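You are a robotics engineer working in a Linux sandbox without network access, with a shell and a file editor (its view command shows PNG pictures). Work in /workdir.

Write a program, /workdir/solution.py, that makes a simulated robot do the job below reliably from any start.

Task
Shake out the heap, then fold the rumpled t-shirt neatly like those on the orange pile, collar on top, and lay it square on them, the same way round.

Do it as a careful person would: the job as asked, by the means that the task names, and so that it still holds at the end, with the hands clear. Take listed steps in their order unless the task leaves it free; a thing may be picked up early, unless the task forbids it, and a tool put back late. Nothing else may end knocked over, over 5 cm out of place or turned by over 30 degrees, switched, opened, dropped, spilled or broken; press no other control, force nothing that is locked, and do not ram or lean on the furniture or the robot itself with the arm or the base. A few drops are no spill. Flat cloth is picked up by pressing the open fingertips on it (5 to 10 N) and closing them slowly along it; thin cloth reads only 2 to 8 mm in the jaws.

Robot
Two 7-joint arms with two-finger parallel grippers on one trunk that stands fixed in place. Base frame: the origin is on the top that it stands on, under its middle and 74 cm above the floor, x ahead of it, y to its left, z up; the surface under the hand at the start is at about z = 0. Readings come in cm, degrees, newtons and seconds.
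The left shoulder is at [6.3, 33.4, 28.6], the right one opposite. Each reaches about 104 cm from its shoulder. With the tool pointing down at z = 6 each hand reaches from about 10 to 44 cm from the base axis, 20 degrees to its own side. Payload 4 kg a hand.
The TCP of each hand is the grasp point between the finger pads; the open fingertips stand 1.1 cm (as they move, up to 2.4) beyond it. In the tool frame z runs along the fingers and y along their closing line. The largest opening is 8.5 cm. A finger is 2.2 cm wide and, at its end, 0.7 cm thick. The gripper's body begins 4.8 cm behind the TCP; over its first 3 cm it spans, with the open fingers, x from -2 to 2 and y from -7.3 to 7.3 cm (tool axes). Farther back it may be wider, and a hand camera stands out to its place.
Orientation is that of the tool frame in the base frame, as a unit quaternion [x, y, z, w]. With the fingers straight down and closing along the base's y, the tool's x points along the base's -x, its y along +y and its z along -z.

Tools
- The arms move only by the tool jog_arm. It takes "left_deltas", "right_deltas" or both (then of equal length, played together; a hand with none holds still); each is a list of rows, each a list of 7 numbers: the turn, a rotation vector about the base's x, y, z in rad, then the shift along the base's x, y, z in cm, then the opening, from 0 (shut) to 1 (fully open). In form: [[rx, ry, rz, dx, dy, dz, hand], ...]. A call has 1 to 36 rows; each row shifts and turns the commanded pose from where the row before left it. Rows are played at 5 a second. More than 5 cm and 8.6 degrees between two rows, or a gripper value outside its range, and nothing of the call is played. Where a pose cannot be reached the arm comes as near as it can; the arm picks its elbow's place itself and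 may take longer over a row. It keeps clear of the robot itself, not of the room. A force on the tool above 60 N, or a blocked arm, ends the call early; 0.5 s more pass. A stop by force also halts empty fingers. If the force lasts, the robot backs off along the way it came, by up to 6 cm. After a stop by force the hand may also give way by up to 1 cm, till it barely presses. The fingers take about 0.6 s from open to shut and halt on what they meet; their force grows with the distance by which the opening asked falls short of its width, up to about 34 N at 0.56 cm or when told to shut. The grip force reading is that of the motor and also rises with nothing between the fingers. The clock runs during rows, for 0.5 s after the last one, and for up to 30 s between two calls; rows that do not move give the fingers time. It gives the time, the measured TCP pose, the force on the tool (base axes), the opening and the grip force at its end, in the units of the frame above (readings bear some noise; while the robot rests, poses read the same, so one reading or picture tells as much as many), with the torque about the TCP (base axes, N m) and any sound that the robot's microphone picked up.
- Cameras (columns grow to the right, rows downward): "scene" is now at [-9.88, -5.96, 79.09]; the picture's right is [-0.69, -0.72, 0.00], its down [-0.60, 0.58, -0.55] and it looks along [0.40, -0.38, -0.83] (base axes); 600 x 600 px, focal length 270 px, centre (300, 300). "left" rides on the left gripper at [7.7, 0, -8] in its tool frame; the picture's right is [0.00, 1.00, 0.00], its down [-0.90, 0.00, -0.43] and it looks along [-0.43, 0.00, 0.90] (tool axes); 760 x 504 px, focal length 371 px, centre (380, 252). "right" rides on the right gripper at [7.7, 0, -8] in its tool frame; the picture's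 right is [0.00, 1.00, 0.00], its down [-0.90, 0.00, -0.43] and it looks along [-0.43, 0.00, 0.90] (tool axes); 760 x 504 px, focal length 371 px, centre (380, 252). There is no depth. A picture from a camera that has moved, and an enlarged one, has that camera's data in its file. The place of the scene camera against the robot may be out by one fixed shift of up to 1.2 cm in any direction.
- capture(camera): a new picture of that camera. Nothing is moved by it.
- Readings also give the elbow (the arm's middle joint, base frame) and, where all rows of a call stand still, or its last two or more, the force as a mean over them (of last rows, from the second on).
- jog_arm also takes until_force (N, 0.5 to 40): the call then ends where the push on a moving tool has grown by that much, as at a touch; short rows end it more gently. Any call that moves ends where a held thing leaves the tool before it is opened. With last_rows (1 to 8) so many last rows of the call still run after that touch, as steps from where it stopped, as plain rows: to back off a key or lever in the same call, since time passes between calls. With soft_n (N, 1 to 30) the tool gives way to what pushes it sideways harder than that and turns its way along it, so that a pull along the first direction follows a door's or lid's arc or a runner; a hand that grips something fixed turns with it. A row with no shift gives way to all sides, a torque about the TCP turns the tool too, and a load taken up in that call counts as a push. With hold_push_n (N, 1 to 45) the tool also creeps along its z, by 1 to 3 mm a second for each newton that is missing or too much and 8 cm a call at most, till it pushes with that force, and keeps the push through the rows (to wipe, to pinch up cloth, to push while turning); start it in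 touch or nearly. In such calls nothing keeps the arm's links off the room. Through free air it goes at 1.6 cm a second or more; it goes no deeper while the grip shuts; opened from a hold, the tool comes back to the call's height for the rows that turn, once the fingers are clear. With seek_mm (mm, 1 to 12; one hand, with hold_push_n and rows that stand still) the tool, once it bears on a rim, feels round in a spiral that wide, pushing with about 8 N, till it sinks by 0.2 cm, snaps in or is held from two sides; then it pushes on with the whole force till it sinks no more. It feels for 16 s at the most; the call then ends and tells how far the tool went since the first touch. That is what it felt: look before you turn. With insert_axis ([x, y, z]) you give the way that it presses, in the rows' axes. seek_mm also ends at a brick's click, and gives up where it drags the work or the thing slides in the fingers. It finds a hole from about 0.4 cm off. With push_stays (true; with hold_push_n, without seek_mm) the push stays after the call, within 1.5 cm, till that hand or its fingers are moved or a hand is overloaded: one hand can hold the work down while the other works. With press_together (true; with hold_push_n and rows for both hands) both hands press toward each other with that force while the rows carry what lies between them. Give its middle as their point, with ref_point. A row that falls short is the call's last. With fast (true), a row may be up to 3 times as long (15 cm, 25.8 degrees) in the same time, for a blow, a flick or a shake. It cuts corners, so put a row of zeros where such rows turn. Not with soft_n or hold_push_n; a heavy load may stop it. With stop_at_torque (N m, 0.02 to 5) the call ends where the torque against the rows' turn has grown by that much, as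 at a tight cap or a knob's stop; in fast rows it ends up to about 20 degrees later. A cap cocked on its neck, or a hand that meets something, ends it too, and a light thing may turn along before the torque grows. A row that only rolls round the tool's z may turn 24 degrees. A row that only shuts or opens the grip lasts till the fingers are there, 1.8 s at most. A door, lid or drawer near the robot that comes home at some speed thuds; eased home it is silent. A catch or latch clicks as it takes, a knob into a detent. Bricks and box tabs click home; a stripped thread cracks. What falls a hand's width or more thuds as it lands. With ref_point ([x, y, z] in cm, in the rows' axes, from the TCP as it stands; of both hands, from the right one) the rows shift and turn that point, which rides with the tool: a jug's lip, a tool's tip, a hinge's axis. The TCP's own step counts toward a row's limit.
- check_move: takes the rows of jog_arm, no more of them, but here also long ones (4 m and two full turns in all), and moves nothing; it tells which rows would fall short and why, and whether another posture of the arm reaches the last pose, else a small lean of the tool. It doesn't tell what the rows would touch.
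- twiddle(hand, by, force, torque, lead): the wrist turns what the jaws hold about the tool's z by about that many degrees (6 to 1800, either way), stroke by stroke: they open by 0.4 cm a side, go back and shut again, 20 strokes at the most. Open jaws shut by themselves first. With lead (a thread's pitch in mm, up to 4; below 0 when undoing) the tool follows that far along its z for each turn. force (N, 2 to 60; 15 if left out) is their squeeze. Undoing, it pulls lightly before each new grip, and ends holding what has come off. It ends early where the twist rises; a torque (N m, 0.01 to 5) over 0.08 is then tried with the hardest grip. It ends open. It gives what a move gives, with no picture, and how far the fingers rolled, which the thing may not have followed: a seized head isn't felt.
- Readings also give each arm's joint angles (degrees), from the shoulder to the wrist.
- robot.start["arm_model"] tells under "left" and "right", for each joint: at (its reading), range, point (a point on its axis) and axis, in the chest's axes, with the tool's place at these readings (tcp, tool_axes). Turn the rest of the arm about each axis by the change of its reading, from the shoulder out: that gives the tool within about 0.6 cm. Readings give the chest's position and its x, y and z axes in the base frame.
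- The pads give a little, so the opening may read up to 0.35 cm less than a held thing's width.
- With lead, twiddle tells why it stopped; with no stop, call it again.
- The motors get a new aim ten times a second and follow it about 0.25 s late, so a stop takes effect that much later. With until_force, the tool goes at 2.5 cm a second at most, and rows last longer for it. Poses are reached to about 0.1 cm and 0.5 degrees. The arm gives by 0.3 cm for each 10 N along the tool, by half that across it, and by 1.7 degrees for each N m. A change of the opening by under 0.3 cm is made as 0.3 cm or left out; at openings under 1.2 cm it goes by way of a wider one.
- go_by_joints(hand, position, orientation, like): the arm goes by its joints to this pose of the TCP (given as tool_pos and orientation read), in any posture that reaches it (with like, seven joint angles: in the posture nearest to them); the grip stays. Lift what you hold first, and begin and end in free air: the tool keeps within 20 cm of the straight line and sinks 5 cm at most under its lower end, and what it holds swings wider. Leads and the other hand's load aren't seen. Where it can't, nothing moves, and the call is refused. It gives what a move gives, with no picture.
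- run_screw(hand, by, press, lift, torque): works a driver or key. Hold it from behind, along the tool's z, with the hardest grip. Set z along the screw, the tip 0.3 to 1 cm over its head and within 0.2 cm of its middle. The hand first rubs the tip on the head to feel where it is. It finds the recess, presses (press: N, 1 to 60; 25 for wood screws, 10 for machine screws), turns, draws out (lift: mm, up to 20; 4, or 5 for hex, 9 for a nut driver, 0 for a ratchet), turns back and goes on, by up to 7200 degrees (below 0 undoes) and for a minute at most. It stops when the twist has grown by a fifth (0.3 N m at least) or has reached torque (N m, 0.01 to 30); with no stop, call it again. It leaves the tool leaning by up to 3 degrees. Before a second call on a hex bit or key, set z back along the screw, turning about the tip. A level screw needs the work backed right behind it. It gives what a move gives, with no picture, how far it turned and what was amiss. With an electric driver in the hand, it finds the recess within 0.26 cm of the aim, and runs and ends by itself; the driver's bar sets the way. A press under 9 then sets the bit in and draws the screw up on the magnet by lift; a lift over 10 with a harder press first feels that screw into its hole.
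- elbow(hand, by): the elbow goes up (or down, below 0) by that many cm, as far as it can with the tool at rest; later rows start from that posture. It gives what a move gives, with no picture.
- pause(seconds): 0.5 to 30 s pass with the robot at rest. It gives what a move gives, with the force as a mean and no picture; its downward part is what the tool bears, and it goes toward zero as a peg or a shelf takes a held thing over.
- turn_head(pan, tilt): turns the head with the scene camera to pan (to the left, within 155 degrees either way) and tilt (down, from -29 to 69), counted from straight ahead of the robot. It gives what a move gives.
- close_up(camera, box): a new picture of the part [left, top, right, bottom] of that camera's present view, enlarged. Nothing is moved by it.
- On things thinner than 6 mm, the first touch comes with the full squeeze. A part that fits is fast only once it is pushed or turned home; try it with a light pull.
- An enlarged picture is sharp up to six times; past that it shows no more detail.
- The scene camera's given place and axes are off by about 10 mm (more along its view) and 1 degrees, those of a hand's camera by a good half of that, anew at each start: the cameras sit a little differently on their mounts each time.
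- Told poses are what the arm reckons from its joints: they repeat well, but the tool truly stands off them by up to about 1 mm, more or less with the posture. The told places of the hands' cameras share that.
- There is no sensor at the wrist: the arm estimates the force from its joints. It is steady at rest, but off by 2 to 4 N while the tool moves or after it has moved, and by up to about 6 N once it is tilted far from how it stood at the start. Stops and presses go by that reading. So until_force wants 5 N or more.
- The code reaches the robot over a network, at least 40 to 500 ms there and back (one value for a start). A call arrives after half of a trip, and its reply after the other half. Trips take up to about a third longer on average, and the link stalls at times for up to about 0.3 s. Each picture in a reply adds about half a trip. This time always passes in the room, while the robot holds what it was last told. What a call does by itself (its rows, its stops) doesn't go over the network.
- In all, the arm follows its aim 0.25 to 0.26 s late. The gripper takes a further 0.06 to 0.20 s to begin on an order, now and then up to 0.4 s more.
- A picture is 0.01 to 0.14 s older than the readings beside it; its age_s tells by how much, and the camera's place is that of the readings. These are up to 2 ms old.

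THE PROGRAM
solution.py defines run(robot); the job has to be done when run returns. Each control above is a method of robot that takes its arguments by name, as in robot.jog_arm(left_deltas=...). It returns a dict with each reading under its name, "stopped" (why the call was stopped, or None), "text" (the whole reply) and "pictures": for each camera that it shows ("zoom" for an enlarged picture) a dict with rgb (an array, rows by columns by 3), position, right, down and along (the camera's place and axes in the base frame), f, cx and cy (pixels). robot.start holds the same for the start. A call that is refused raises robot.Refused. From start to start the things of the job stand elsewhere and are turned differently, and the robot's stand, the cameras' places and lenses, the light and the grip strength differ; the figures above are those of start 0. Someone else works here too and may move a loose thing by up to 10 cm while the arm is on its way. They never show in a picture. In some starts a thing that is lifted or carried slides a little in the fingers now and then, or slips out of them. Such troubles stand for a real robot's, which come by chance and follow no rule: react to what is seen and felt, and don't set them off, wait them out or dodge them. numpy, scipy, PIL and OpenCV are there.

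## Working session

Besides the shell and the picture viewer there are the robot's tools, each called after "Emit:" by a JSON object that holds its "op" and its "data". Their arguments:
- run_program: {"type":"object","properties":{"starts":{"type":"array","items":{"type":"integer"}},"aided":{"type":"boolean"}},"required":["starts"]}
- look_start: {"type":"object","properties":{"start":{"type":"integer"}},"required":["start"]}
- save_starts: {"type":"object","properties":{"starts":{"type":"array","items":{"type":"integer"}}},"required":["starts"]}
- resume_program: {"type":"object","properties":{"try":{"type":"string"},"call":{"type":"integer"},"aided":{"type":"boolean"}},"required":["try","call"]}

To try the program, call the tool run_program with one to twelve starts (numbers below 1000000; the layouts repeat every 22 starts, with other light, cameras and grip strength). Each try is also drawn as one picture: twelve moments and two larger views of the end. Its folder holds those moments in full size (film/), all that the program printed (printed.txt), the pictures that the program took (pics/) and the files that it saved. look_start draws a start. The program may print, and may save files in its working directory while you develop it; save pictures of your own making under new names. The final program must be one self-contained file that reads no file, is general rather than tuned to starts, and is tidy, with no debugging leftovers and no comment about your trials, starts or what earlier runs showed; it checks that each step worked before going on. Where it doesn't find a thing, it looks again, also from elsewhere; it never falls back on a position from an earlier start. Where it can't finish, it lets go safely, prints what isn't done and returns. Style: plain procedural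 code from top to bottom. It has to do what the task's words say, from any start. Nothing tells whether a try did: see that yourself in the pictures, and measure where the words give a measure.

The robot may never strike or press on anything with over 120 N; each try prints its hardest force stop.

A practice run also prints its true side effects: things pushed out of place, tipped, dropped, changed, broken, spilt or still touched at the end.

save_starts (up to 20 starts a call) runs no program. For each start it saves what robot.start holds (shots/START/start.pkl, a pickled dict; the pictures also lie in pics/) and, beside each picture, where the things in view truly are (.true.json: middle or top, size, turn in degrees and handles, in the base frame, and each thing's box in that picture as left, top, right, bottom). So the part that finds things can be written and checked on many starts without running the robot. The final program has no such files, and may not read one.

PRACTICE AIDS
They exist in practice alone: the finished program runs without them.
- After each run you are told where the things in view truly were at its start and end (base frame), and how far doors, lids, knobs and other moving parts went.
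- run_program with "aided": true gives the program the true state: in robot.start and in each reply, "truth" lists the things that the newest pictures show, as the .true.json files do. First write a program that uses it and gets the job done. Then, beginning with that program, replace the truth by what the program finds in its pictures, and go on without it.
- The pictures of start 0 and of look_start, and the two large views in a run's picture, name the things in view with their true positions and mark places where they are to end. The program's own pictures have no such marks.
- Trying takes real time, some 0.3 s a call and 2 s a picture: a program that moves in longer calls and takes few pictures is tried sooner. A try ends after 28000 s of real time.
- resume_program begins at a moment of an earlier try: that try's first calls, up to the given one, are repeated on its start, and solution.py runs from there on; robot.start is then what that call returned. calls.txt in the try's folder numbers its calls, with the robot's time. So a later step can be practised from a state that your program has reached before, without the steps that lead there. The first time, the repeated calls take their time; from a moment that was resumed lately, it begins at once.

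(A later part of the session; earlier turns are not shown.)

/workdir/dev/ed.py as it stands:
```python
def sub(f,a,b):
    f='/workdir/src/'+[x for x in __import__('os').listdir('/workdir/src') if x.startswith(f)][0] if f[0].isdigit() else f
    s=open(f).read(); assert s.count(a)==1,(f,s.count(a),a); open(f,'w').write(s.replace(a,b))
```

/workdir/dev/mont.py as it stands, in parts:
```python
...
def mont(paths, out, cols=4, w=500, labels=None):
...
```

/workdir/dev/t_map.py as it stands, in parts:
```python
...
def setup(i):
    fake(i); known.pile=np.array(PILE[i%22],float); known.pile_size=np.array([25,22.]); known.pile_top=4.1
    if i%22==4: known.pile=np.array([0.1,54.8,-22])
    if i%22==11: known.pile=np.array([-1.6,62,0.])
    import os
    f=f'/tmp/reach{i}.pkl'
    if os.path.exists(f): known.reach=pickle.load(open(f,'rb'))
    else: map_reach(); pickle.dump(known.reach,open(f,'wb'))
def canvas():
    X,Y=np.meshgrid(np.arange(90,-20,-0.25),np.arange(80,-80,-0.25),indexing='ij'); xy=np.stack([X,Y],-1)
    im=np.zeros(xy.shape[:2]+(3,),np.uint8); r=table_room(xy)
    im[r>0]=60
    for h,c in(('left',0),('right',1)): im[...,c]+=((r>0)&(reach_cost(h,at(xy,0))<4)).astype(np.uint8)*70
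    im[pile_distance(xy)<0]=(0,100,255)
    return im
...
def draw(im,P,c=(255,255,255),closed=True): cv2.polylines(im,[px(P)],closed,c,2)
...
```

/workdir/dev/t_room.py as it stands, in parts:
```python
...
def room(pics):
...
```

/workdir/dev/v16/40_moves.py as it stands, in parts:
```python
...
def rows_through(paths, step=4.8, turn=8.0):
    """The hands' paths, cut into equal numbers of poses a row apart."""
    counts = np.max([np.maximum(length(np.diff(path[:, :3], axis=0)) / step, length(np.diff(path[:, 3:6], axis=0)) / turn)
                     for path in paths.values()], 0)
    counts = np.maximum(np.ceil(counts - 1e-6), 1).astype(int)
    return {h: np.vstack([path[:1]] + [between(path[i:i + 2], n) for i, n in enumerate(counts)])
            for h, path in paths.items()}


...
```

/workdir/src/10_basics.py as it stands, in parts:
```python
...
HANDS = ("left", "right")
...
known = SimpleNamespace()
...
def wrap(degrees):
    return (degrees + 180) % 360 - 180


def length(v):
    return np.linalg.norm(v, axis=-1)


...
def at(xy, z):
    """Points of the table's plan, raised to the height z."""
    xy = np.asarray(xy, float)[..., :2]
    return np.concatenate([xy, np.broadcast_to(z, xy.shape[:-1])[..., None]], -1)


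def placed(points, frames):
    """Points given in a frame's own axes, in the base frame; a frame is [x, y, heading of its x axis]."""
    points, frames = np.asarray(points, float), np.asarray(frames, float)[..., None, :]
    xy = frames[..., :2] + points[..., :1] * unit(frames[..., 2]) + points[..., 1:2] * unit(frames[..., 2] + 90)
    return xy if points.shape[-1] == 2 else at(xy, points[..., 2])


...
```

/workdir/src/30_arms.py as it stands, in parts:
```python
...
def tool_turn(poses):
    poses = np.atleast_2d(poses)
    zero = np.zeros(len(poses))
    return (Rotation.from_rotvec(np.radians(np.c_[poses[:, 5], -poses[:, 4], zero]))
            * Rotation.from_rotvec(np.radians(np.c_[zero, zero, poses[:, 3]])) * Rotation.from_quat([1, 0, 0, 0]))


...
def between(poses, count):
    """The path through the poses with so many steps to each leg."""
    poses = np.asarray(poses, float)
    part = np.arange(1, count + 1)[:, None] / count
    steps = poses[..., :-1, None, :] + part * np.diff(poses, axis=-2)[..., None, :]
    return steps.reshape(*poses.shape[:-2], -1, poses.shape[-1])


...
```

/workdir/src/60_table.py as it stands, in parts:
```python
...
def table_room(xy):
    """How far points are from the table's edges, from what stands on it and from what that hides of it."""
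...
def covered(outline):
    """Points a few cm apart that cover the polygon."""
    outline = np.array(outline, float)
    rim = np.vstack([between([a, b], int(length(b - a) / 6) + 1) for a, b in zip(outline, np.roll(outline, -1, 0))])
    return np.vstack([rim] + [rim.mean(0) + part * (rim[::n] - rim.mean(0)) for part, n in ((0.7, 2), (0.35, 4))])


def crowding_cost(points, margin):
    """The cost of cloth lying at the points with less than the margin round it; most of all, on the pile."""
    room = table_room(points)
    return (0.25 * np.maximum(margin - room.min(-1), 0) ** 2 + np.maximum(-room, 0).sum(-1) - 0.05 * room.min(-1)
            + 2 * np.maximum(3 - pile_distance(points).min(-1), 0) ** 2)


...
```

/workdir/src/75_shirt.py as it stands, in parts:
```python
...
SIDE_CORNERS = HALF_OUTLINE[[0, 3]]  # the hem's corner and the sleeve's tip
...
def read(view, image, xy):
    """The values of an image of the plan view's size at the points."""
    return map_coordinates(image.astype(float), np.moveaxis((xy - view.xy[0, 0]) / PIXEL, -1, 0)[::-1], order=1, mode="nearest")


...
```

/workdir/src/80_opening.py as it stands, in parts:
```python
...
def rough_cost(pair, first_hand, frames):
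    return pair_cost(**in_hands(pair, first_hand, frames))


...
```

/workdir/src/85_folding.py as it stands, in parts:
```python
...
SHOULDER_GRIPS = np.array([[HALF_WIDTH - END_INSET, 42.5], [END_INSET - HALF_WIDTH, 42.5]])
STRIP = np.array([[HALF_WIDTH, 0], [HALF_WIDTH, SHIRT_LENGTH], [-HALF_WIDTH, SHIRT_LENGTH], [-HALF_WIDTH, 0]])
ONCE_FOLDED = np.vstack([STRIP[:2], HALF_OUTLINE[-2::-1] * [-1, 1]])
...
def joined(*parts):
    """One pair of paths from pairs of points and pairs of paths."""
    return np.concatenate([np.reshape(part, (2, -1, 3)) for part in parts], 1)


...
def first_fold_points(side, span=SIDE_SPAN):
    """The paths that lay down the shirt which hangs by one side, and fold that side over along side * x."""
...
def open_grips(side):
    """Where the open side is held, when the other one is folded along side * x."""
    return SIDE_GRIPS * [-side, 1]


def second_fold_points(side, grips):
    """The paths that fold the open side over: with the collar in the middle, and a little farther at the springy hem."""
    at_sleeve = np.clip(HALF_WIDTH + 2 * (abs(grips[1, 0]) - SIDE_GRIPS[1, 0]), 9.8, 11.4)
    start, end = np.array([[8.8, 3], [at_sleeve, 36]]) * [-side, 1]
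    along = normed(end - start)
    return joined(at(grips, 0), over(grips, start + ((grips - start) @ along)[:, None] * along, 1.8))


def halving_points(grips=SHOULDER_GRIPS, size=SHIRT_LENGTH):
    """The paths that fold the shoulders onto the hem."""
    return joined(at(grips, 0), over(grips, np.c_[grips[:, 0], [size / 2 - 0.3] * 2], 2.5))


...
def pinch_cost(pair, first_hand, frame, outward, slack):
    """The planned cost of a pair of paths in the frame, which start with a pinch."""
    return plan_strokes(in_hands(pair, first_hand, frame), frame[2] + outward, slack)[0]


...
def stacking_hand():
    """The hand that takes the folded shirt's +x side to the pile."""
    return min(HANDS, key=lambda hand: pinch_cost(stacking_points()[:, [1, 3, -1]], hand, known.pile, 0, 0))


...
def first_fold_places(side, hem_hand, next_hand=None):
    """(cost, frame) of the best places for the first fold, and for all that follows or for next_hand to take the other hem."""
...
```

```bash
cd /workdir; cat src/85_folding.py src/99_run.py; cat dev/e8.py dev/devtools.py dev/mk.sh dev/t_dry.py
```

```text
# ---------------------------------------------------------------- the folds and their places
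# The shirt is folded face down: one side, then the other, then the shoulders onto the hem. It goes to the pile by
# that last fold. A pair of paths has the hem's before the sleeve's, or that toward the shirt's +x before the other.

SIDE_SPAN = length(SIDE_GRIPS[1] - SIDE_GRIPS[0])
SHOULDER_GRIPS = np.array([[HALF_WIDTH - END_INSET, 42.5], [END_INSET - HALF_WIDTH, 42.5]])
STRIP = np.array([[HALF_WIDTH, 0], [HALF_WIDTH, SHIRT_LENGTH], [-HALF_WIDTH, SHIRT_LENGTH], [-HALF_WIDTH, 0]])
ONCE_FOLDED = np.vstack([STRIP[:2], HALF_OUTLINE[-2::-1] * [-1, 1]])
SLANT = 0.12


def joined(*parts):
    """One pair of paths from pairs of points and pairs of paths."""
    return np.concatenate([np.reshape(part, (2, -1, 3)) for part in parts], 1)


def over(starts, creases, height):
    """The paths on which held cloth goes from the starts to their mirror images beyond the creases."""
    out = (starts - creases)[:, None]
    rise = length(out) * [0.55, 0.72, 0.52, 0] + [1.5, 1.5, 1.5, height]
    return at(creases[:, None] + out * np.array([[0.65], [0], [-0.65], [-1]]), rise)


def first_fold_points(side, span=SIDE_SPAN):
    """The paths that lay down the shirt which hangs by one side, and fold that side over along side * x."""
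    crease = np.array([[-31.5, 43], [-31, 38.5], [-22, 32], [-7.5, 19], [0.3, 9.3]] + [[HALF_WIDTH, 1.5]] * 4)
    flap = np.array([[0, 1]] * 4 + [[0.45, 0.89], [0.87, 0.5], [0, 0.8], [-0.7, 0.55], [-1, 0]])
    behind, pair = HALF_WIDTH - crease[:, 0], []
    for x, y in SIDE_GRIPS:
        across, up = (crease + (x - HALF_WIDTH + 0.6) * flap).T
        pair.append(np.c_[side * across, y + SLANT * behind, up + SLANT * (20 - y) * np.minimum(behind / 15, 1)])
    middle = np.mean(pair, 0)
    return middle + normed(pair - middle) * (span - np.linspace(0, 1.5, len(flap)))[:, None] / 2


def open_grips(side):
    """Where the open side is held, when the other one is folded along side * x."""
    return SIDE_GRIPS * [-side, 1]


def second_fold_points(side, grips):
    """The paths that fold the open side over: with the collar in the middle, and a little farther at the springy hem."""
    at_sleeve = np.clip(HALF_WIDTH + 2 * (abs(grips[1, 0]) - SIDE_GRIPS[1, 0]), 9.8, 11.4)
    start, end = np.array([[8.8, 3], [at_sleeve, 36]]) * [-side, 1]
    along = normed(end - start)
    return joined(at(grips, 0), over(grips, start + ((grips - start) @ along)[:, None] * along, 1.8))


def halving_points(grips=SHOULDER_GRIPS, size=SHIRT_LENGTH):
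    """The paths that fold the shoulders onto the hem."""
    return joined(at(grips, 0), over(grips, np.c_[grips[:, 0], [size / 2 - 0.3] * 2], 2.5))


def stacking_points(ys=SHOULDER_GRIPS[:, 0], size=SHIRT_LENGTH / 2 + 1):
    """The paths, in the pile's frame, that lay the folded shirt on it, collar first, as it hangs by its last fold."""
    end, drop = size / 2 - 0.4, size - FOLD_INSET + 0.2
    way = (-1, drop + 4), (-1, drop + 1.2), (1.5, drop - 2.5), (0.57 * drop, 0.52 * drop), (0.86 * drop, 5), (drop, 2)
    return np.array([[[end - back, y, known.pile_top + z] for back, z in way] for y in ys])


def pinch_cost(pair, first_hand, frame, outward, slack):
    """The planned cost of a pair of paths in the frame, which start with a pinch."""
    return plan_strokes(in_hands(pair, first_hand, frame), frame[2] + outward, slack)[0]


@remembered
def stacking_hand():
    """The hand that takes the folded shirt's +x side to the pile."""
    return min(HANDS, key=lambda hand: pinch_cost(stacking_points()[:, [1, 3, -1]], hand, known.pile, 0, 0))


@remembered
def first_fold_places(side, hem_hand, next_hand=None):
    """(cost, frame) of the best places for the first fold, and for all that follows or for next_hand to take the other hem."""
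    steps = [(first_fold_points(side)[:, [-1, 5, 3, 1]], hem_hand, 0, 0)]
    if next_hand:
        steps += [(joined(at(open_grips(side), 0), at(open_grips(side), 5)), next_hand, 90 + 90 * side, 30)]
    else:
        fold = SHOULDER_GRIPS * [1, 0.5]
        steps += [(second_fold_points(side, open_grips(side))[:, [0, 2, -1]], hem_hand, 90 + 90 * side, 30),
                  (halving_points()[:, [0, 2, -1]], stacking_hand(), 90, 15),
                  (joined(at(fold, 0), at(fold, 12)), stacking_hand(), 90, 15)]

    def reach(frames):
        cramped = np.maximum(5 - table_room(placed(np.vstack([SIDE_CORNERS * [-side, 1], SHOULDER_GRIPS + [0, 2]]), frames)), 0) ** 2
        return sum(rough_cost(pair, hand, frames) for pair, hand, *_ in steps) + cramped.sum(-1)

    places = [(cost + sum(pinch_cost(pair, hand, frame, *how) - rough_cost(pair, hand, frame) for pair, hand, *how in steps), frame)
              for cost, frame in best_frames(ONCE_FOLDED * [side, 1], reach, 6 if next_hand else 10, 4, 4)]
    places = sorted(places, key=lambda place: place[0])[:3]
    log('places',side,hem_hand,next_hand,[(round(c),f.round().tolist()) for c,f in places])
    return places


def laying_options(side, hem_hand):
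    """(cost, frame, way, whether folding goes on from there) for laying down the shirt that hangs by that side.

    Where the room does not let the folding go on, it is laid so that its other side can be taken.
    """
    best = {(s, h): first_fold_places(s, h)[0][0] for s in (1, -1) for h in HANDS}
    next_hand = min(best, key=best.get)[1]
    changing = 25 + min(best[-side, next_hand], min(best.values()) + 80)
    options = [(cost, frame, side, True) for cost, frame in first_fold_places(side, hem_hand)]
    if options[0][0] > changing:
        options += [(cost + changing, frame, way, False) for way in (1, -1)
                    for cost, frame in first_fold_places(way, hem_hand, next_hand)]
    return sorted(options, key=lambda option: option[0])[:3]


def hold_cost(hem_hand):
    """What it adds to the cost of folding, if the hem is taken in this hand rather than in the other one."""
    costs = {h: np.mean([laying_options(side, h)[0][0] for side in (1, -1)]) for h in HANDS}
    return 0.6 * (costs[hem_hand] - min(costs.values()))


def showing_points(hem_hand, near):
    """Points from which the shirt hangs by one side, with its face or its back toward the scene camera."""
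    points = np.c_[[0, 0], SIDE_GRIPS[:, 1] - 19, SIDE_GRIPS[:, 0] + 31][:, None]

    def reach(frames):
        sight = frames[:, :2] - known.scene["position"][:2]
        return (rough_cost(points, hem_hand, frames) + 20 * (1 - abs((normed(sight) * unit(frames[:, 2])).sum(1)))
                + 0.1 * abs(length(sight) - 50) + 0.03 * length(frames[:, :2] - near))

    return in_hands(points, hem_hand, best_frames([[-4, -20], [4, -20], [4, 26], [-4, 26]], reach)[0][1])


# ---------------------------------------------------------------- folding

def take_side(sides):
    """Hang the shirt by the hem's corner and the sleeve of one of the sides. Gives the hem's hand, or None if it cannot."""
    extra = {h: hold_cost(h) for h in HANDS}
    options = [(pair_cost(**by_hand(at(grips, 0)[:, None], h)), by_hand(at(grips, 0), h), outward, h)
               for grips, outward in sides for h in HANDS]

    def plans():
        for rough, starts, outward, hand in sorted(options, key=lambda option: option[0] + extra[option[3]]):
            if rough < 130:
                cost, paths = plan_carry(starts, showing_points(hand, starts[hand][:2]), outward, 30)
                if path_clearance({h: opened(path[[0, 0]], outward) for h, path in paths.items()}) > 0.3:
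                    yield cost + extra[hand], paths, outward, hand

    plan = cheapest(plans(), 60)
    log('take side',[round(o[0]) for o in options],plan[0])
    if plan[0] > 150:
        return None
    _, paths, outward, hem_hand = plan
    pinch(paths, outward)
    carry(paths)
    return hem_hand


def fold_first_side(hem_hand, span):
    """Lay the hanging shirt down and fold the held side over. True if it is then meant to lie ready for the next fold."""
    span = min(span - 1, SIDE_SPAN + 1.5)
    apart = fingertips("left") - fingertips("right")
    follow({h: [changed(known.pose[h], sign * (span - length(apart)) / 2 * normed(apart))] for h, sign in SIGNS.items()})
    shake(HANDS, 1)
    settle(HANDS)
    starts = {h: fingertips(h) for h in HANDS}
    side = facing_side(starts[hem_hand], starts[OTHER[hem_hand]])

    def plans():
        for rough, frame, way, last in laying_options(side, hem_hand):
            cost, paths = plan_carry(starts, in_hands(first_fold_points(way, span), hem_hand, frame), slack=30)
            yield rough + 0.5 * cost, paths, frame, way, last

    cost, paths, frame, way, last = cheapest(plans(), laying_options(side, hem_hand)[0][0] + 25)
    log('first fold',way,hem_hand,round(cost),frame,'span',span,'side',side,last)
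    known.shirt = placed([[-5 * way, 23]], frame)[0]
    paths = carry(paths)
    settle(HANDS)
    snap('zhang')
    follow({h: path[1:6] for h, path in paths.items()}, 3.5)
    follow({h: path[6:] for h, path in paths.items()}, 2.5)
    known.held, known.fold = fingertips(hem_hand)[None, :2], (frame, way)
    release(HANDS, -3.5 * way * unit(frame[2]))
    return last


def fold_over(points, frame, outward, slack, thickness):
    """Pinch the shirt's edge at the start of a pair of paths in the frame, fold it over and let go."""
    hands = sorted(HANDS, key=lambda hand: rough_cost(points, hand, frame))
    cost, paths = cheapest((plan_strokes(in_hands(points, hand, frame), outward, slack) for hand in hands), 25)
    log('! fold',round(cost))
    pinch(paths, outward, thickness)
    known.held, known.fold = frame[None, :2], None
    follow({h: path[1:] for h, path in paths.items()}, 2.7)
    release(HANDS, -3.5 * unit(outward))


def fold_second_side(frame, side):
    """Fold the open side over, so that the strip is as wide as the pile. Gives the strip's frame."""
    frame, grips, neat = open_side(find_shirt(), frame, side)
    if not neat:
        raise Untidy("the first fold is not neat")
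    fold_over(second_fold_points(side, grips), frame, frame[2] + 90 + 90 * side, 30, 0.1)
    known.shirt = placed([[0, 23]], frame)[0]
    return frame


def fold_in_half(frame):
    """Fold the strip's shoulders onto its hem. Gives the frame of the folded shirt, with x toward the collar."""
    frame, size, grips = measure_strip(find_shirt(), frame)
    fold_over(halving_points(grips, size), frame, frame[2] + 90, 15, 0.3)
    known.shirt = placed([[0, size / 4]], frame)[0]
    return np.array([*known.shirt, frame[2] - 90])


def lay_on_pile(frame):
    """Lift the folded shirt by its last fold and lay it on the pile. Gives the face that it had on the table."""
    if not follow_pile(look_down(known.pile, 44, known.pile_top).pic):
        raise Untidy("the pile's top does not lie free")
    view = shirt_view(look_down(frame, 50, 1.0))
    frame, size, grips = measure_packet(view, frame)
    starts = by_hand(placed(at(grips, 0), frame), stacking_hand())
    ends = in_hands(stacking_points(grips[:, 1], size), stacking_hand(), known.pile)
    cost, paths = plan_carry(starts, ends, frame[2] + 180)
    log('! move',round(cost))
    pinch(paths, frame[2] + 180, 0.5)
    paths = carry(paths, 3.5)
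    settle(HANDS)
    snap('over',26)
    follow({h: path[1:] for h, path in paths.items()}, 2.5)
    snap('down',22)
    known.shirt, known.held = known.pile[:2], None
    release(HANDS, -3.5 * unit(known.pile[2]))
    return face(view.pic, view.z, frame)


def check_stack(own_face):
    """Look whether the shirt has kept its shape and lies square on the pile, with nothing hanging over."""
    view = look_down(known.pile, 50, known.pile_top + 1)
    likeness, frame = find_face(view.pic, view.z, own_face, known.pile)
    eye, cloth = view.pic["position"], view.xy[[*blobs(view.cloth), view.seen][0]]
    beyond = np.min([pile_distance(eye[:2] + (cloth - eye[:2]) * (eye[2] - z) / (eye[2] - view.z))
                     for z in (0, view.z / 2, view.z + 1)], 0).max()
    off = within(frame, known.pile)
    dbg(view,'endclose',lines=[placed(np.array([[1,1],[1,-1],[-1,-1],[-1,1]])*known.pile_size/2,known.pile)]); log('FRAME endclose',known.pile)
    log('! done',round(100*likeness),off,frame[2]-known.pile[2],'beyond',round(beyond,1)); log('TRUTH',DEV.truth)
    if likeness < 0.75 or abs(off).max() > 2 or abs(frame[2] - known.pile[2]) > 7 or beyond > 2.6:
        raise Untidy("the shirt does not lie neatly and square on the pile")


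# ---------------------------------------------------------------- the job

TIME_LIMIT = 1200  # seconds, after which the shirt is not shaken out anew


def retried(step, *arguments):
    """Do a step, and again with a new look if the hands lost the cloth or found no way."""
    for _ in range(2):
        try:
            return step(*arguments)
        except Untidy:
            raise
        except Failed as why:
            print(f"Trying again: {why}.")
            log('FAILED',why,[f.name for f in _tb.extract_tb(_sys.exc_info()[2])][1:])
            let_go()
    return step(*arguments)


def free_sides(view):
    """The grips for the sides by which the shirt can be hung, going by its outline and by how it was laid down."""
    sides = fitted_sides(view)
    if not sides and known.fold:
        frame, grips, _ = open_side(view, *known.fold)
        if abs(length(grips[1] - grips[0]) - SIDE_SPAN) < 5:
            outward = unit(frame[2] + 90 + 90 * known.fold[1])
            sides = side_grips(view, *placed(grips, frame) + INSET * outward, outward)
    if not sides and len(known.held) == 2:
        sides = likely_side(view, known.held)
        log('! guess',len(sides))
    return sides


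def hang_by_side():
    """Shake the shirt out until one side lies free, and hang it by that. Gives the hem's hand and the hands' span."""
    for _ in range(10):
        dev_gate()
        if known.held is None:
            loosen()
        view = find_shirt()
        hem_hand = area(view.shirt) > 700 and take_side(free_sides(view))
        if not hem_hand:
            shake_out(take_far_corner(view, OTHER[spread_places()[0][-1]]))
            continue
        span = stretch(48)
        if span < 32:
            raise Failed("the hands do not hold one side of the shirt")
        if span < 45:
            return hem_hand, span
        spread(hem_hand)
    raise Failed("the shirt did not come open")


def fold_and_stack():
    for _ in range(4):
        if fold_first_side(*retried(hang_by_side)):
            break
    frame = retried(fold_second_side, *known.fold)
    frame = retried(fold_in_half, frame)
    own_face = retried(lay_on_pile, frame)
    retried(check_stack, own_face)


def run(robot):
    begin(robot)
    try:
        pics = survey()
        map_reach()
        find_pile_and_heap(pics)
    except Failed as why:
        print(f"Not done: {why}.")
        return
    known.held = known.fold = None
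    for _ in range(25):
        try:
            fold_and_stack()
            print("The shirt lies folded on the pile.")
            log('! SUCCESS')
            if not dev_again(): return
        except Failed as why:
            print(f"Starting over: {why}.")
            log('FAILED',why,[f.name for f in _tb.extract_tb(_sys.exc_info()[2])][1:])
            let_go()
        if known.reading["time"] > TIME_LIMIT:
            break
    print("Not done: the shirt does not lie neatly folded on the pile.")
import sys as _sys
class OutOfTime(BaseException): pass
WALL,GATE=5600,4300
def dev_gate():
    if _time.time()-DEV.t0>GATE: raise OutOfTime()
def dev_again(): return _time.time()-DEV.t0<WALL-2300
_run=run
def run(robot):
    try: _run(Logged(robot))
    except OutOfTime: log('! out of wall time')
    except Exception: log(_tb.format_exc()); print(_tb.format_exc()[-300:])
# practice-only wrapper: logs calls and the true state
import time as _time, pickle as _pickle, os as _os, traceback as _tb
np.set_printoptions(precision=1,suppress=True,linewidth=220)
DEV=SimpleNamespace(f=open('log.txt','a'),t0=_time.time(),n=0,shirt=None,truth=None,k=0)
def log(*a): print(*a,file=DEV.f,flush=True)
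def _note(r):
    if r.get('truth'):
        DEV.truth=r['truth']
        for t in r['truth']:
            if 'club' in t['name']: DEV.shirt=t
def own(i): return np.array(DEV.shirt['own_corners'][i])
def save_state():
    d={k:v for k,v in vars(known).items() if k not in('robot',)}
    _pickle.dump(d,open(f'state_{DEV.n}.pkl','wb')); log('## state saved at call',DEV.n)
def load_state(robot,path):
    vars(known).update(_pickle.load(open(path,'rb'))); known.robot=robot; DEV.n=int(path.split('_')[-1][:-4])
def keep(name,img):
    DEV.k+=1; cv2.imwrite(f'dbg_{DEV.n:03d}_{name}.png',np.ascontiguousarray(img[...,::-1]) if img.ndim==3 else img)
class Logged:
    def __init__(s,r): s.r=r; s.start=r.start; s.Refused=r.Refused; _note(r.start)
    def __getattr__(s,name):
        def f(**k):
            if _time.time()-DEV.t0>WALL: raise OutOfTime()
            t=_time.time(); r=getattr(s.r,name)(**k); _note(r); DEV.n+=1
            if 'left_tool_pos' in r:
                with open('calls.pkl','ab') as fh: _pickle.dump((name,k,{a:b for a,b in r.items() if a not in('pictures','truth')}),fh)
            if 'left_tool_pos' in r:
                extra=[l[:230] for l in r['text'].split('\n') if not l.startswith(('left_','right_','chest','head','time','left joints','right joints','stop'))]
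                rows=len(k.get('left_deltas',k.get('right_deltas',[])))
                o=' '.join(f"{h[0].upper()}{np.array(r[h+'_tool_pos'])} y{known.pose[h][3]:.0f} l{known.pose[h][4]:.0f},{known.pose[h][5]:.0f} w{r[h+'_width']} F{np.array(r[h+'_force'])}" for h in HANDS if h+'_deltas' in k or not rows)
                log(f"[{DEV.n} {name}{rows} t={r['time']} wall={_time.time()-t:.0f}/{_time.time()-DEV.t0:.0f}]",o,r['stopped'] or '',extra or '')
                for h in HANDS:
                    e=length(arm_shape(h,known.pose[h])[0][0][-4]-r[h+'_elbow'])
                    if e>10 and h+'_deltas' in k: log('      ELBOW',h,'off by',round(e),r[h+'_joint angles'])
                if DEV.shirt and DEV.shirt!=getattr(DEV,'last',None): DEV.last=t=DEV.shirt; log('      own',t['own_corners'],'neck',t['neck'],'open',t['lies_open'],'top',t['top_z'])
            else: log(f'[{DEV.n} {name} {k if name!="check_move" else r["text"]}]')
            return r
        return f
def dbg(view,name,blob=None,pts=(),lines=()):
    im=view.rgb.copy(); im[~view.seen]//=2; labels=[]
    px=lambda p: tuple(np.round((np.asarray(p)[:2]-view.xy[0,0])/PIXEL).astype(int).tolist())
    if blob is not None: cv2.drawContours(im,cv2.findContours(blob.astype(np.uint8),cv2.RETR_EXTERNAL,cv2.CHAIN_APPROX_NONE)[0],-1,(255,255,0),1)
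    for l in lines: cv2.polylines(im,[np.array([px(p) for p in l])],True,(0,255,0),1)
    for p in pts: cv2.circle(im,px(p),2,(0,255,0),-1)
    if DEV.shirt:
        for i,c in enumerate(DEV.shirt['own_corners']+[DEV.shirt['neck']]): cv2.circle(im,px(c),2,(0,0,255),-1); labels.append(('0123N'[i],px(c)))
    im=np.ascontiguousarray(np.rot90(im[::-1],1)); n=len(im)
    for t,(u,v) in labels: cv2.putText(im,t,(n-1-v,n-1-u),0,0.4,(0,255,255),1)
    keep(name,im)
    _pickle.dump((dict(view.pic),view.xy[len(view.xy)//2,len(view.xy)//2],len(view.xy)*PIXEL,view.z,DEV.shirt,{k:getattr(known,k,None) for k in('room','pile','pile_size','pile_top','pose','shoulder')}),open(f'view_{DEV.n:03d}_{name}.pkl','wb'))
def snap(name,r=38):
    m=np.mean([fingertips(h) for h in HANDS if not known.pose[h][6]],0); m[2]=max(m[2]-18,m[2]/2)
    keep(name,take_picture('scene',m+r*np.array([known.scene['right'],-known.scene['right']]))['rgb'])
def start_no(): return int(_os.getcwd().split('start')[-1].split('_')[0])
def guarded(f):
    def g(robot):
        try: f(robot)
        except Exception: log(_tb.format_exc()); print(_tb.format_exc()[-300:])
    return g
#!/bin/bash
# practice build: sources + logging + an experiment
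cd /workdir; cat src/*.py dev/devtools.py $1 > solution.py; python3 -m py_compile solution.py && echo built; date
import os,sys; sys.path.insert(0,'/workdir/dev')
exec(open('/workdir/solution.py').read().replace("open('log.txt','a')","open('/dev/null','a')")); exec(open('/workdir/dev/fakebot.py').read())
from layouts import *
import json,time
V=os.environ.get('V')
def short(a):
    k=a[0]
    return f'spread {a[4]:.0f}' if k=='spread' else f'take {a[2]:.0f}' if k=='take side' else f'Z{a[1]}{a[2][0]} {a[3]} {a[4].round()} {a[-1]}' if k=='first fold' else f'B {a[2]}' if k=='second fold' else ' '.join(map(str,a))
def low():
    if b.low[0]<0.3: print('LOW',b.low[0],b.low[1],b.low[2][:3],end=' | ')
    if b.short: print('SHORT',b.short,end=' | ')
    b.low=(9,None); b.short=0
snap=dbg=save_state=lambda *a,**k:None
def take_tip(hand,expected):
    travel({hand:viewing_poses(hand,at(expected,0),38,{})[0]}); way=angle(expected-fingertips(OTHER[hand])[:2])
    pinch(plan_strokes({hand: at([expected] * 3, [0, 15, 30])}, way, 30)[1],way)
def watch(middle,size,z): stand_back(at(middle,z),0.4*size); return SimpleNamespace(pic=None)
take_picture=scene_picture=measure_pile=lambda *a:None
plan_view=lambda *a:SimpleNamespace(pic=None)
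W=SimpleNamespace()
_tfc=take_far_corner
def take_far_corner(view,hand):
    if W.n>5: raise SystemError('no side')
    return _tfc(view,hand)
def shirt_view(v):
    low(); W.n+=1
    if W.n>14: raise SystemError('loop')
    xy=square(known.shirt,90); poly=placed(W.poly,W.frame)
    m=cv2.fillPoly(np.zeros(xy.shape[:2],np.uint8),[np.round((poly-xy[0,0])/PIXEL).astype(np.int32)],1)>0
    return SimpleNamespace(xy=xy,shirt=m,seen=m|True,pic=None,z=0,rim=xy[m&(signed_distance(~m)<1.5*PIXEL)])
def log(*a):
    k=a[0]
    if k=='FAILED':
        W.n+=1; W.fails+=1
        if W.fails>int(os.environ.get('F',1)): print(*a); raise SystemError('failed')
    if k=='trail frame': W.frame=a[1]; W.poly=np.array([[-1,0],[4,-6],[38,-7],[42,0],[38,7],[4,6]]); W.sheet=False
    if k=='spread':
        W.opts[tuple(placed(a[3][None,:2]*[0,15],a[2])[0].round(3))]=a
    if k=='first fold': W.frame=a[4]; W.poly=ONCE_FOLDED*[a[1],1]; W.held=a[8]; W.sheet=False
    if k in('places','places spread'):
        if V: print(*a)
    elif k=='! fold':
        print('B' if len(W.poly)>4 else 'S',a[1],end=' | '); W.poly=STRIP if len(W.poly)>4 else STRIP*[1,.51]
    elif k in('! move',) or not str(k).startswith(('[','  ','stretch','trail','!','PINCH','FRAME','shirt area','spread')): print(short(a),end=' | ')
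_spread=spread
def spread(tip):
    W.opts={}; _spread(tip); a=W.opts[tuple(known.shirt.round(3))]
    print(f'spread {a[1]:.0f}+{a[4]:.0f} sw{a[5]} {a[6][0]}{a[7][0]}',end=' | ')
    W.sheet=True; W.frame,W.side=a[2],a[3][1]; W.hem=SIGNS[tip]*(1 if MODE<2 else -1); W.poly=SHEET*[W.hem,W.side]
def fitted_sides(view):
    return [(placed(SHEET_GRIPS*[W.hem,W.side],W.frame),W.frame[2]+angle(np.array([31*W.hem,18*W.side])))] if W.sheet else []
def find_face(pic,z,w,near): return 1,near
def stretch(most): return min(most,38) if most<50 else 53
def printed(v,b): return b&False
def face(*a): pass
def dev_again(): return False
known.pile_face=None
def look_down(target,size,z,hands=HANDS,distance=42,f=look_down): f(target,size,z,hands,distance); return SimpleNamespace(pic=None)
def facing_side(h,s): return -W.held
def check_stack(f): low(); print('DONE',end=' ')
def survey():
    known.room=np.array(ROOM[i%22],float); known.pile=np.array(PILE[i],float); known.pile_size=np.array([23,21.]); known.pile_top=4.1
    known.scene={k:np.array(v) for k,v in b.start['pictures']['scene'].items()}
    if i==4: known.pile=np.array([0.1,54.8,-22])
    if abs(wrap(known.pile[2]-known.room[0]))>90: known.pile[2]+=180
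    return []
def find_pile_and_heap(p):
    travel({h:viewing_poses(h,at([35,15*SIGNS[h]],0),42,{})[0] for h in HANDS[:1]})
    W.frame=np.r_[[np.array(t['centre'][:2]) for t in json.load(open(f'/workdir/shots/{i}/pics/000_scene.true.json'))['things'] if 'club' in t['name']][0],0]
    W.poly=10*unit(np.arange(0,360,30)); known.shirt=W.frame[:2]
def disk(name):
    f0=globals()[name].__wrapped__
    def f(*a):
        p=f'/tmp/cache/{i}_{name}_{"_".join(map(str,a))}.pkl'
        if not os.path.exists(p): pickle.dump(f0(*a),open(p,'wb'))
        return pickle.load(open(p,'rb'))
    f.cache_clear=lambda:None; globals()[name]=f
os.makedirs('/tmp/cache',exist_ok=True)
_travel=travel
def travel(*o):
    try: _travel(*o)
    except Failed:
        pickle.dump(({k:v for k,v in vars(known).items() if k!='robot'},o),open(f'/tmp/stuck{i}.pkl','wb')); raise
for n in('first_fold_places','spread_places'): disk(n)
_pc=plan_carry
def plan_carry(starts,ends,outward=None,slack=15,turn=None):
    c,p=_pc(starts,ends,outward,slack,turn)
    if c>float(os.environ.get('C',1e9)):
        print('\n  carry',round(c),[f.name for f in _tb.extract_stack()][-5:-1])
        for h in p:
            r=clearance(h,p[h],other_shape(h,p)); r0=clearance(h,p[h])
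            for q,a,a0 in zip(p[h],r,r0): print('     ',h,q.round()[:6],round(a,1),round(a0,1))
    return c,p
for a in sys.argv[1:]:
    i,MODE=map(int,a.split('.')); W.n=W.fails=0; W.sheet=False; W.held=1 if MODE%2==0 else -1
    for f in list(globals().values()):
        if hasattr(f,'cache_clear'): f.cache_clear()
    b=Bot(i); t=time.time(); print(a,end=': ')
    try: _run(b)
    except Exception: print('    EXC',_tb.format_exc().strip().split('\n')[-1],[(f.name,f.lineno) for f in _tb.extract_tb(sys.exc_info()[2])][-3:])
    print('cpu',round(time.time()-t,1),'sim',b.r['time'],'resets',b.resets,flush=True)
```

```bash
cd /workdir; cat dev/ed.py dev/t_pl.py dev/layouts.py dev/t_map.py dev/offline.py; cat dev/sum.py dev/m.py dev/t_fr.py
```

```text
def sub(f,a,b):
    f='/workdir/src/'+[x for x in __import__('os').listdir('/workdir/src') if x.startswith(f)][0] if f[0].isdigit() else f
    s=open(f).read(); assert s.count(a)==1,(f,s.count(a),a); open(f,'w').write(s.replace(a,b))
# t_pl.py LAYOUTS: table maps with the cached places
exec(open('/workdir/dev/t_map.py').read().split("\nif __name__")[0])
import os
def disk(name):
    f0=globals()[name].__wrapped__
    def f(*a):
        p=f'/tmp/cache/{I}_{name}_{"_".join(map(str,a))}.pkl'
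        if not os.path.exists(p): pickle.dump(f0(*a),open(p,'wb'))
        return pickle.load(open(p,'rb'))
    globals()[name]=f
for n in('first_fold_places','spread_places'): disk(n)
ims=[]
for I in map(int,sys.argv[2:]):
    for f in list(globals().values()):
        if hasattr(f,'cache_clear'): f.cache_clear()
    t=time.time(); setup(I); known.pile_size=np.array([23,21.])
    if abs(wrap(known.pile[2]-known.room[0]))>90: known.pile[2]+=180
    im=canvas(); draw(im,placed([[0,0],[12,0]],known.pile),(0,0,0))
    c,f,side,h=spread_places()[0]; draw(im,placed(SHEET*[SIGNS[h],side],f),(0,255,255))
    o={(s,h):laying_options(s,h)[0] for s in(1,-1) for h in HANDS}
    k=min(o,key=lambda k:o[k][0]); draw(im,placed(ONCE_FOLDED*[k[0],1],o[k][1]))
    print(I,' '.join(f"{s}{h[0]}:{v[0]:.0f}{'' if v[3] else '*'}" for (s,h),v in o.items()),'spread',[(round(c),f.round().tolist(),s,h[0]) for c,f,s,h in spread_places()[:2]],round(time.time()-t))
    ims.append(im)
mont(ims,sys.argv[1],3,520,sys.argv[2:])
import json,numpy as np,pickle,sys
sys.path.insert(0,'/workdir/dev')
ROOM={0:(225,30.2,84.2),1:(315,47.8,70.2),2:(315,44.8,79.8),3:(315,45.8,70.2),4:(0,50.2,78),5:(315,46.8,80.8),6:(315,45,79.2),7:(315,41.2,80.2),8:(225,30.5,84),9:(315,42.8,79.8),10:(315,44.8,77.2),11:(0,50.2,78.8),12:(315,45.8,70.2),13:(315,44.8,79.8),14:(225,30.2,84.2),15:(315,44.2,78.8),16:(315,44.8,79.8),17:(315,45.2,75.2),18:(225,30,84.2),19:(315,45.2,79.8),20:(315,45,80.2),21:(315,45.2,79.2)}
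PILE={}
for i in range(22):
    for c in('scene','left','right'):
        for t in json.load(open(f'/workdir/shots/{i}/pics/000_{c}.true.json'))['things']:
            if 'folded' in t['name'] and t['centre'][2]>2: PILE[i]=(*t['centre'][:2],t['yaw']+90)
PILE.setdefault(4,(0,60,-12)); PILE.setdefault(11,(-1,63,0))
exec(open('/workdir/dev/offline.py').read())
import json
from mont import mont
HALF=np.array([[17.7,0],[17.6,29.6],[21,27.6],[27,36.3],[17.3,43.8],[6,47.2],[0,45.8]])
OUT=np.vstack([HALF,HALF[-2::-1]*[-1,1]])
def setup(i):
    fake(i); known.pile=np.array(PILE[i%22],float); known.pile_size=np.array([25,22.]); known.pile_top=4.1
    if i%22==4: known.pile=np.array([0.1,54.8,-22])
    if i%22==11: known.pile=np.array([-1.6,62,0.])
    import os
    f=f'/tmp/reach{i}.pkl'
    if os.path.exists(f): known.reach=pickle.load(open(f,'rb'))
    else: map_reach(); pickle.dump(known.reach,open(f,'wb'))
def canvas():
    X,Y=np.meshgrid(np.arange(90,-20,-0.25),np.arange(80,-80,-0.25),indexing='ij'); xy=np.stack([X,Y],-1)
    im=np.zeros(xy.shape[:2]+(3,),np.uint8); r=table_room(xy)
    im[r>0]=60
    for h,c in(('left',0),('right',1)): im[...,c]+=((r>0)&(reach_cost(h,at(xy,0))<4)).astype(np.uint8)*70
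    im[pile_distance(xy)<0]=(0,100,255)
    return im
def px(p): p=np.asarray(p)[...,:2]; return np.stack([(80-p[...,1])*4,(90-p[...,0])*4],-1).round().astype(np.int32)
def draw(im,P,c=(255,255,255),closed=True): cv2.polylines(im,[px(P)],closed,c,2)
if __name__=='__main__':
    ims=[]
    for i in (0,8,1,2,3,5,7,17,4,11,13,20):
        setup(i); im=canvas(); draw(im,placed([[0,0],[12,0]],known.pile),(0,0,0))
        heap=[t['centre'] for t in json.load(open(f'/workdir/shots/{i}/pics/000_scene.true.json'))['things'] if 'club' in t['name']][0]
        cv2.circle(im,tuple(px(heap).tolist()),36,(0,100,255),1)
        for c,f in best_frames(OUT-[0,23],{},count=3): draw(im,placed(OUT-[0,23],f),(255,255,255)); print(i,round(c,1),f,table_room(placed(covered(OUT-[0,23]),f)).min().round(1))
        ims.append(im)
    mont(ims,'/tmp/m.png',4,420,(0,8,1,2,3,5,7,17,4,11,13,20))
import sys,glob,time,pickle; sys.path.insert(0,'/workdir/dev')
from layouts import ROOM,PILE
exec(''.join(open(f).read() for f in sorted(glob.glob('/workdir/src/*.py'))))
np.set_printoptions(precision=1,suppress=True,linewidth=200)
log=dbg=keep=snap=lambda *a,**k:None
STACK=1
def fake(i):
    s=pickle.load(open(f'/workdir/shots/{i}/start.pkl','rb')); begin(SimpleNamespace(start=s)); known.room=np.array(ROOM[i%22],float); known.scene={k:np.array(v) for k,v in s["pictures"]["scene"].items()}; return s
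import sys,re,glob
run=sys.argv[1]
def r1(l): return re.sub(r'(\.\d)\d+',r'\1',re.sub(' +',' ',l.replace('np.float64','').replace('(','').replace(')','').replace("'",'')))
for d in ([f'/workdir/runs/{run}_start{s}' for s in sys.argv[2:]] or sorted(glob.glob(f'/workdir/runs/{run}_start*'))):
    out=[]; n=0; last=''
    for l in open(d+'/log.txt'):
        l=l.rstrip(); m=re.match(r'\[(\d+) (\w+)',l)
        if m:
            n=m.group(1)
            if 'left the tool' in l: out.append(f'{n}:SLIP')
            elif re.search(r'stopped|out of reach|blocked',l) and m.group(2)!='elbow': out.append(f'{n}:'+re.search(r'(stopped|out of reach|blocked).{0,30}',l).group(0))
            w=re.search(r'wall=\d+/(\d+)',l); wall=w.group(1) if w else wall
        elif l.startswith('PINCH'): out.append('P'+l[6:].replace(' ','').replace('0.','.'))
        elif l.startswith('  File'): out.append(l.split()[-1])
        elif l.startswith('  stretch'):
            if out[-1].startswith('st'): out.pop()
            out.append('st'+'/'.join(l.split()[1:]))
        elif l.startswith('sheet'): out.append(f'{n}:sheet '+l.split()[1])
        elif l.startswith('take side'): out.append('take '+r1(l.split()[-1]))
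        elif l.startswith('first fold'): out.append(f'{n}:Z '+' '.join(l.split()[2:5]))
        elif l.startswith('second fold'): out.append(f'{n}:B '+l.split()[3])
        elif l.startswith('FAILED'):
            t=f'F {l[7:30]}@'+r1(l.split('[')[-1].split(',')[-3 if l.count(',')>2 else 0])
            if t!=last: out.append(f'{n}:'+t)
            last=t; continue
        elif l.startswith(('stack','!')): out.append(f'{n}:'+r1(l))
    print(d.split('start')[-1],f'({wall}s)',' '.join(out))
# m.py RUN cols width pattern[,pattern] [starts]: montage of debug pictures
import sys,glob,re; sys.path.insert(0,'/workdir/dev'); from mont import mont
run,cols,w,pat=sys.argv[1:5]; fs=[]
for d in ([f'/workdir/runs/{run}_start{s}' for s in sys.argv[5:]] or sorted(glob.glob(f'/workdir/runs/{run}_start*'))):
    fs+=[f for f in sorted(glob.glob(d+'/dbg_*.png')) if f.split('_')[-1][:-4] in pat.split(',')]
mont(fs,'/workdir/view/m.png',int(cols),int(w),[f.split('start')[-1].replace('/dbg_',' ')[:-4] for f in fs]); print(len(fs))
# t_fr.py RUN cols k name[,name] [starts]: views in their logged frames
exec(open('/workdir/dev/t_z.py').read().split('\nif __name__')[0])
run,cols,k,names=sys.argv[1:5]; ims=[];labs=[]
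BOX=dict(z=((-32,-8),(32,54)),drawn=((-32,-8),(32,54)),strip=((-18,-8),(18,54)),packet=((-18,18),(18,54)))
for d in ([f'/workdir/runs/{run}_start{s}' for s in sys.argv[5:]] or sorted(glob.glob(f'/workdir/runs/{run}_start*'))):
    n=0; seen=set()
    for l in open(d+'/log.txt'):
        m=re.match(r'\[(\d+) ',l); n=int(m[1]) if m else n
        m=re.match(r'FRAME (\w+) \[(.*)\]',l)
        if m and m[1] in names.split(',') and (m[1],m[2]) not in seen:
            seen.add((m[1],m[2])); frame=np.array(m[2].split(),float); f=f'{d}/view_{n:03d}_{m[1]}.pkl'
            if not glob.glob(f): continue
            im,px,shirt=shirt_frame_view(f,frame,*BOX.get(m[1],BOX['packet']),int(k))
            for x in(-10.6,10.6): cv2.polylines(im,[px([[x,0],[x,46.5]])],True,(255,255,0),1)
            if m[1] in('z','drawn'): cv2.polylines(im,[px(OUTLINE)],True,(0,255,0),1)
            if shirt:
                for i,c in enumerate(within(np.array(shirt['own_corners']+[shirt['neck']]),frame)): cv2.circle(im,tuple(px(c).tolist()),3,(0,0,255),-1); cv2.putText(im,'0123N'[i],tuple(px(c).tolist()),0,0.6,(0,255,255),2)
            cv2.putText(im,f"{d.split('start')[-1]} {n} {m[1]}",(3,18),0,0.6,(255,255,0),2); ims.append(im[...,::-1])
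H=max(i.shape[0] for i in ims); W=max(i.shape[1] for i in ims); cols=int(cols)
out=np.zeros((-(-len(ims)//cols)*H,cols*W,3),np.uint8)
for j,i in enumerate(ims): out[j//cols*H:j//cols*H+i.shape[0],j%cols*W:j%cols*W+i.shape[1]]=i
cv2.imwrite('/workdir/view/m.png',out); print(out.shape)
```

```bash
cd /workdir; cat > /tmp/e.py <<'E'
exec(open('/workdir/dev/ed.py').read())
sub('40','''    counts = np.max([np.maximum(length(np.diff(path[:, :3], axis=0)) / step, length(np.diff(path[:, 3:6], axis=0)) / turn)
                     for path in paths.values()], 0)
    counts = np.maximum(np.ceil(counts - 1e-6), 1).astype(int)
''','''    counts = 1
    for path in paths.values():
        turns = tool_turn(np.vstack([path[:1], between(path, 8)]))
        turned = 8 * np.degrees((turns[1:] * turns[:-1].inv()).magnitude()).reshape(-1, 8).max(1)
        counts = np.maximum(counts, np.maximum(length(np.diff(path[:, :3], axis=0)) / step, turned / turn))
    counts = np.ceil(counts - 1e-6).astype(int)
''')
sub('/workdir/dev/t_dry.py',"'shirt area','spread')","'shirt area','spread','pile')")
E
python3 /tmp/e.py
cat > dev/t_terms.py <<'E'
exec(open('/workdir/dev/t_map.py').read().split("\nif __name__")[0])
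ims=[]
for I in map(int,sys.argv[1:]):
    for f in list(globals().values()):
        if hasattr(f,'cache_clear'): f.cache_clear()
    setup(I); known.pile_size=np.array([23,21.])
    if abs(wrap(known.pile[2]-known.room[0]))>90: known.pile[2]+=180
    print('layout',I,'stack hand',stacking_hand(),known.pile)
    for side in(1,-1):
      for hem in HANDS:
        c,f=first_fold_places(side,hem)[0]
        fold=SHOULDER_GRIPS*[1,.5]
        steps=[(first_fold_points(side)[:, [-1, 5, 3, 1]], hem, 0, 0),(second_fold_points(side, open_grips(side))[:, [0, 2, -1]], hem, 90 + 90 * side, 30),(halving_points()[:, [0, 2, -1]], stacking_hand(), 90, 15),(joined(at(fold, 0), at(fold, 12)), stacking_hand(), 90, 15)]
        cr=(np.maximum(5 - table_room(placed(np.vstack([SIDE_CORNERS * [-side, 1], SHOULDER_GRIPS + [0, 2]]), f)), 0) ** 2)
        print('  ',side,hem[0],round(c),f.round(),'ZBSF',[round(pinch_cost(p,h,f,*w)) for p,h,*w in steps],'rough',[round(float(rough_cost(p,h,f))) for p,h,*w in steps],'cramp',cr.round(),'crowd',round(float(crowding_cost(placed(covered(ONCE_FOLDED*[side,1]),f),4))))
        if c<400 and (I,side)!=0:
            im=canvas(); draw(im,placed([[0,0],[12,0]],known.pile),(0,0,0)); draw(im,placed(ONCE_FOLDED*[side,1],f)); draw(im,placed(STRIP*[1,.5],f),(0,255,0)); cv2.putText(im,f'{I} {side}{hem[0]} {c:.0f}',(5,430),0,1,(255,255,255),2); ims.append(im)
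mont(ims,'/workdir/view/m.png',4,400,['']*len(ims))
E
time python3 dev/t_terms.py 1 2 7 17
```

```text
layout 1 stack hand left [ 32.7  38.8 -41. ]
   1 l 165 [ 49.  27. 130.] ZBSF [38, 2, 30, 10] rough [77, 0, 13, 2] cramp [0. 0. 8. 0.] crowd 77
   1 r 288 [61.  6. 70.] ZBSF [21, 7, 190, 6] rough [46, 2, 27, 2] cramp [11.  0.  1.  0.] crowd 51
   -1 l 78 [ 60.  17. 120.] ZBSF [32, 8, 20, 9] rough [10, 2, 2, 2] cramp [0. 0. 0. 0.] crowd 9
   -1 r 149 [ 46. -19.  40.] ZBSF [40, 13, 26, 10] rough [65, 39, 7, 2] cramp [25.  0.  0.  0.] crowd 35
layout 2 stack hand left [ 37.1  38.1 -50. ]
   1 l 365 [ 13.  21. 220.] ZBSF [46, 20, 206, 64] rough [49, 3, 73, 62] cramp [17.  0.  0.  0.] crowd 11
   1 r 148 [58.  1. 60.] ZBSF [36, 13, 27, 6] rough [124, 43, 7, 2] cramp [31.  1.  0.  0.] crowd 35
   -1 l 225 [ 58.  17. 120.] ZBSF [49, 22, 76, 16] rough [50, 3, 2, 2] cramp [18.  0.  0.  0.] crowd 45
   -1 r 257 [ 34. -17.  20.] ZBSF [76, 11, 23, 13] rough [201, 5, 16, 4] cramp [13.  2.  0.  0.] crowd 120
layout 7 stack hand left [ 38.9  46.  -29. ]
   1 l 532 [ 11.  21. 220.] ZBSF [98, 12, 353, 62] rough [137, 1, 86, 60] cramp [0. 0. 0. 3.] crowd 3
   1 r 181 [53.  4. 50.] ZBSF [49, 16, 85, 5] rough [161, 1, 18, 4] cramp [0. 6. 3. 0.] crowd 17
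   -1 l 277 [ 64.  29. 120.] ZBSF [59, 18, 99, 27] rough [37, 13, 22, 2] cramp [2. 0. 0. 0.] crowd 71
   -1 r 308 [50. -4. 60.] ZBSF [93, 28, 131, 13] rough [98, 3, 8, 2] cramp [ 0. 24.  0.  0.] crowd 21
layout 17 stack hand left [ 31.6  39.7 -48. ]
   1 l 216 [ 51.  31. 130.] ZBSF [79, 6, 14, 32] rough [143, 0, 11, 5] cramp [0. 0. 0. 0.] crowd 85
   1 r 191 [54. -1. 60.] ZBSF [82, 16, 53, 7] rough [154, 6, 6, 2] cramp [14.  5.  0.  0.] crowd 16
   -1 l 140 [ 58.  21. 120.] ZBSF [53, 12, 26, 9] rough [46, 3, 2, 2] cramp [4. 0. 0. 0.] crowd 35
   -1 r 245 [ 47. -15.  50.] ZBSF [47, 19, 62, 15] rough [51, 24, 7, 2] cramp [ 5. 27.  0.  2.] crowd 67
real	0m34.449s
user	0m33.917s
sys	0m0.697s
```

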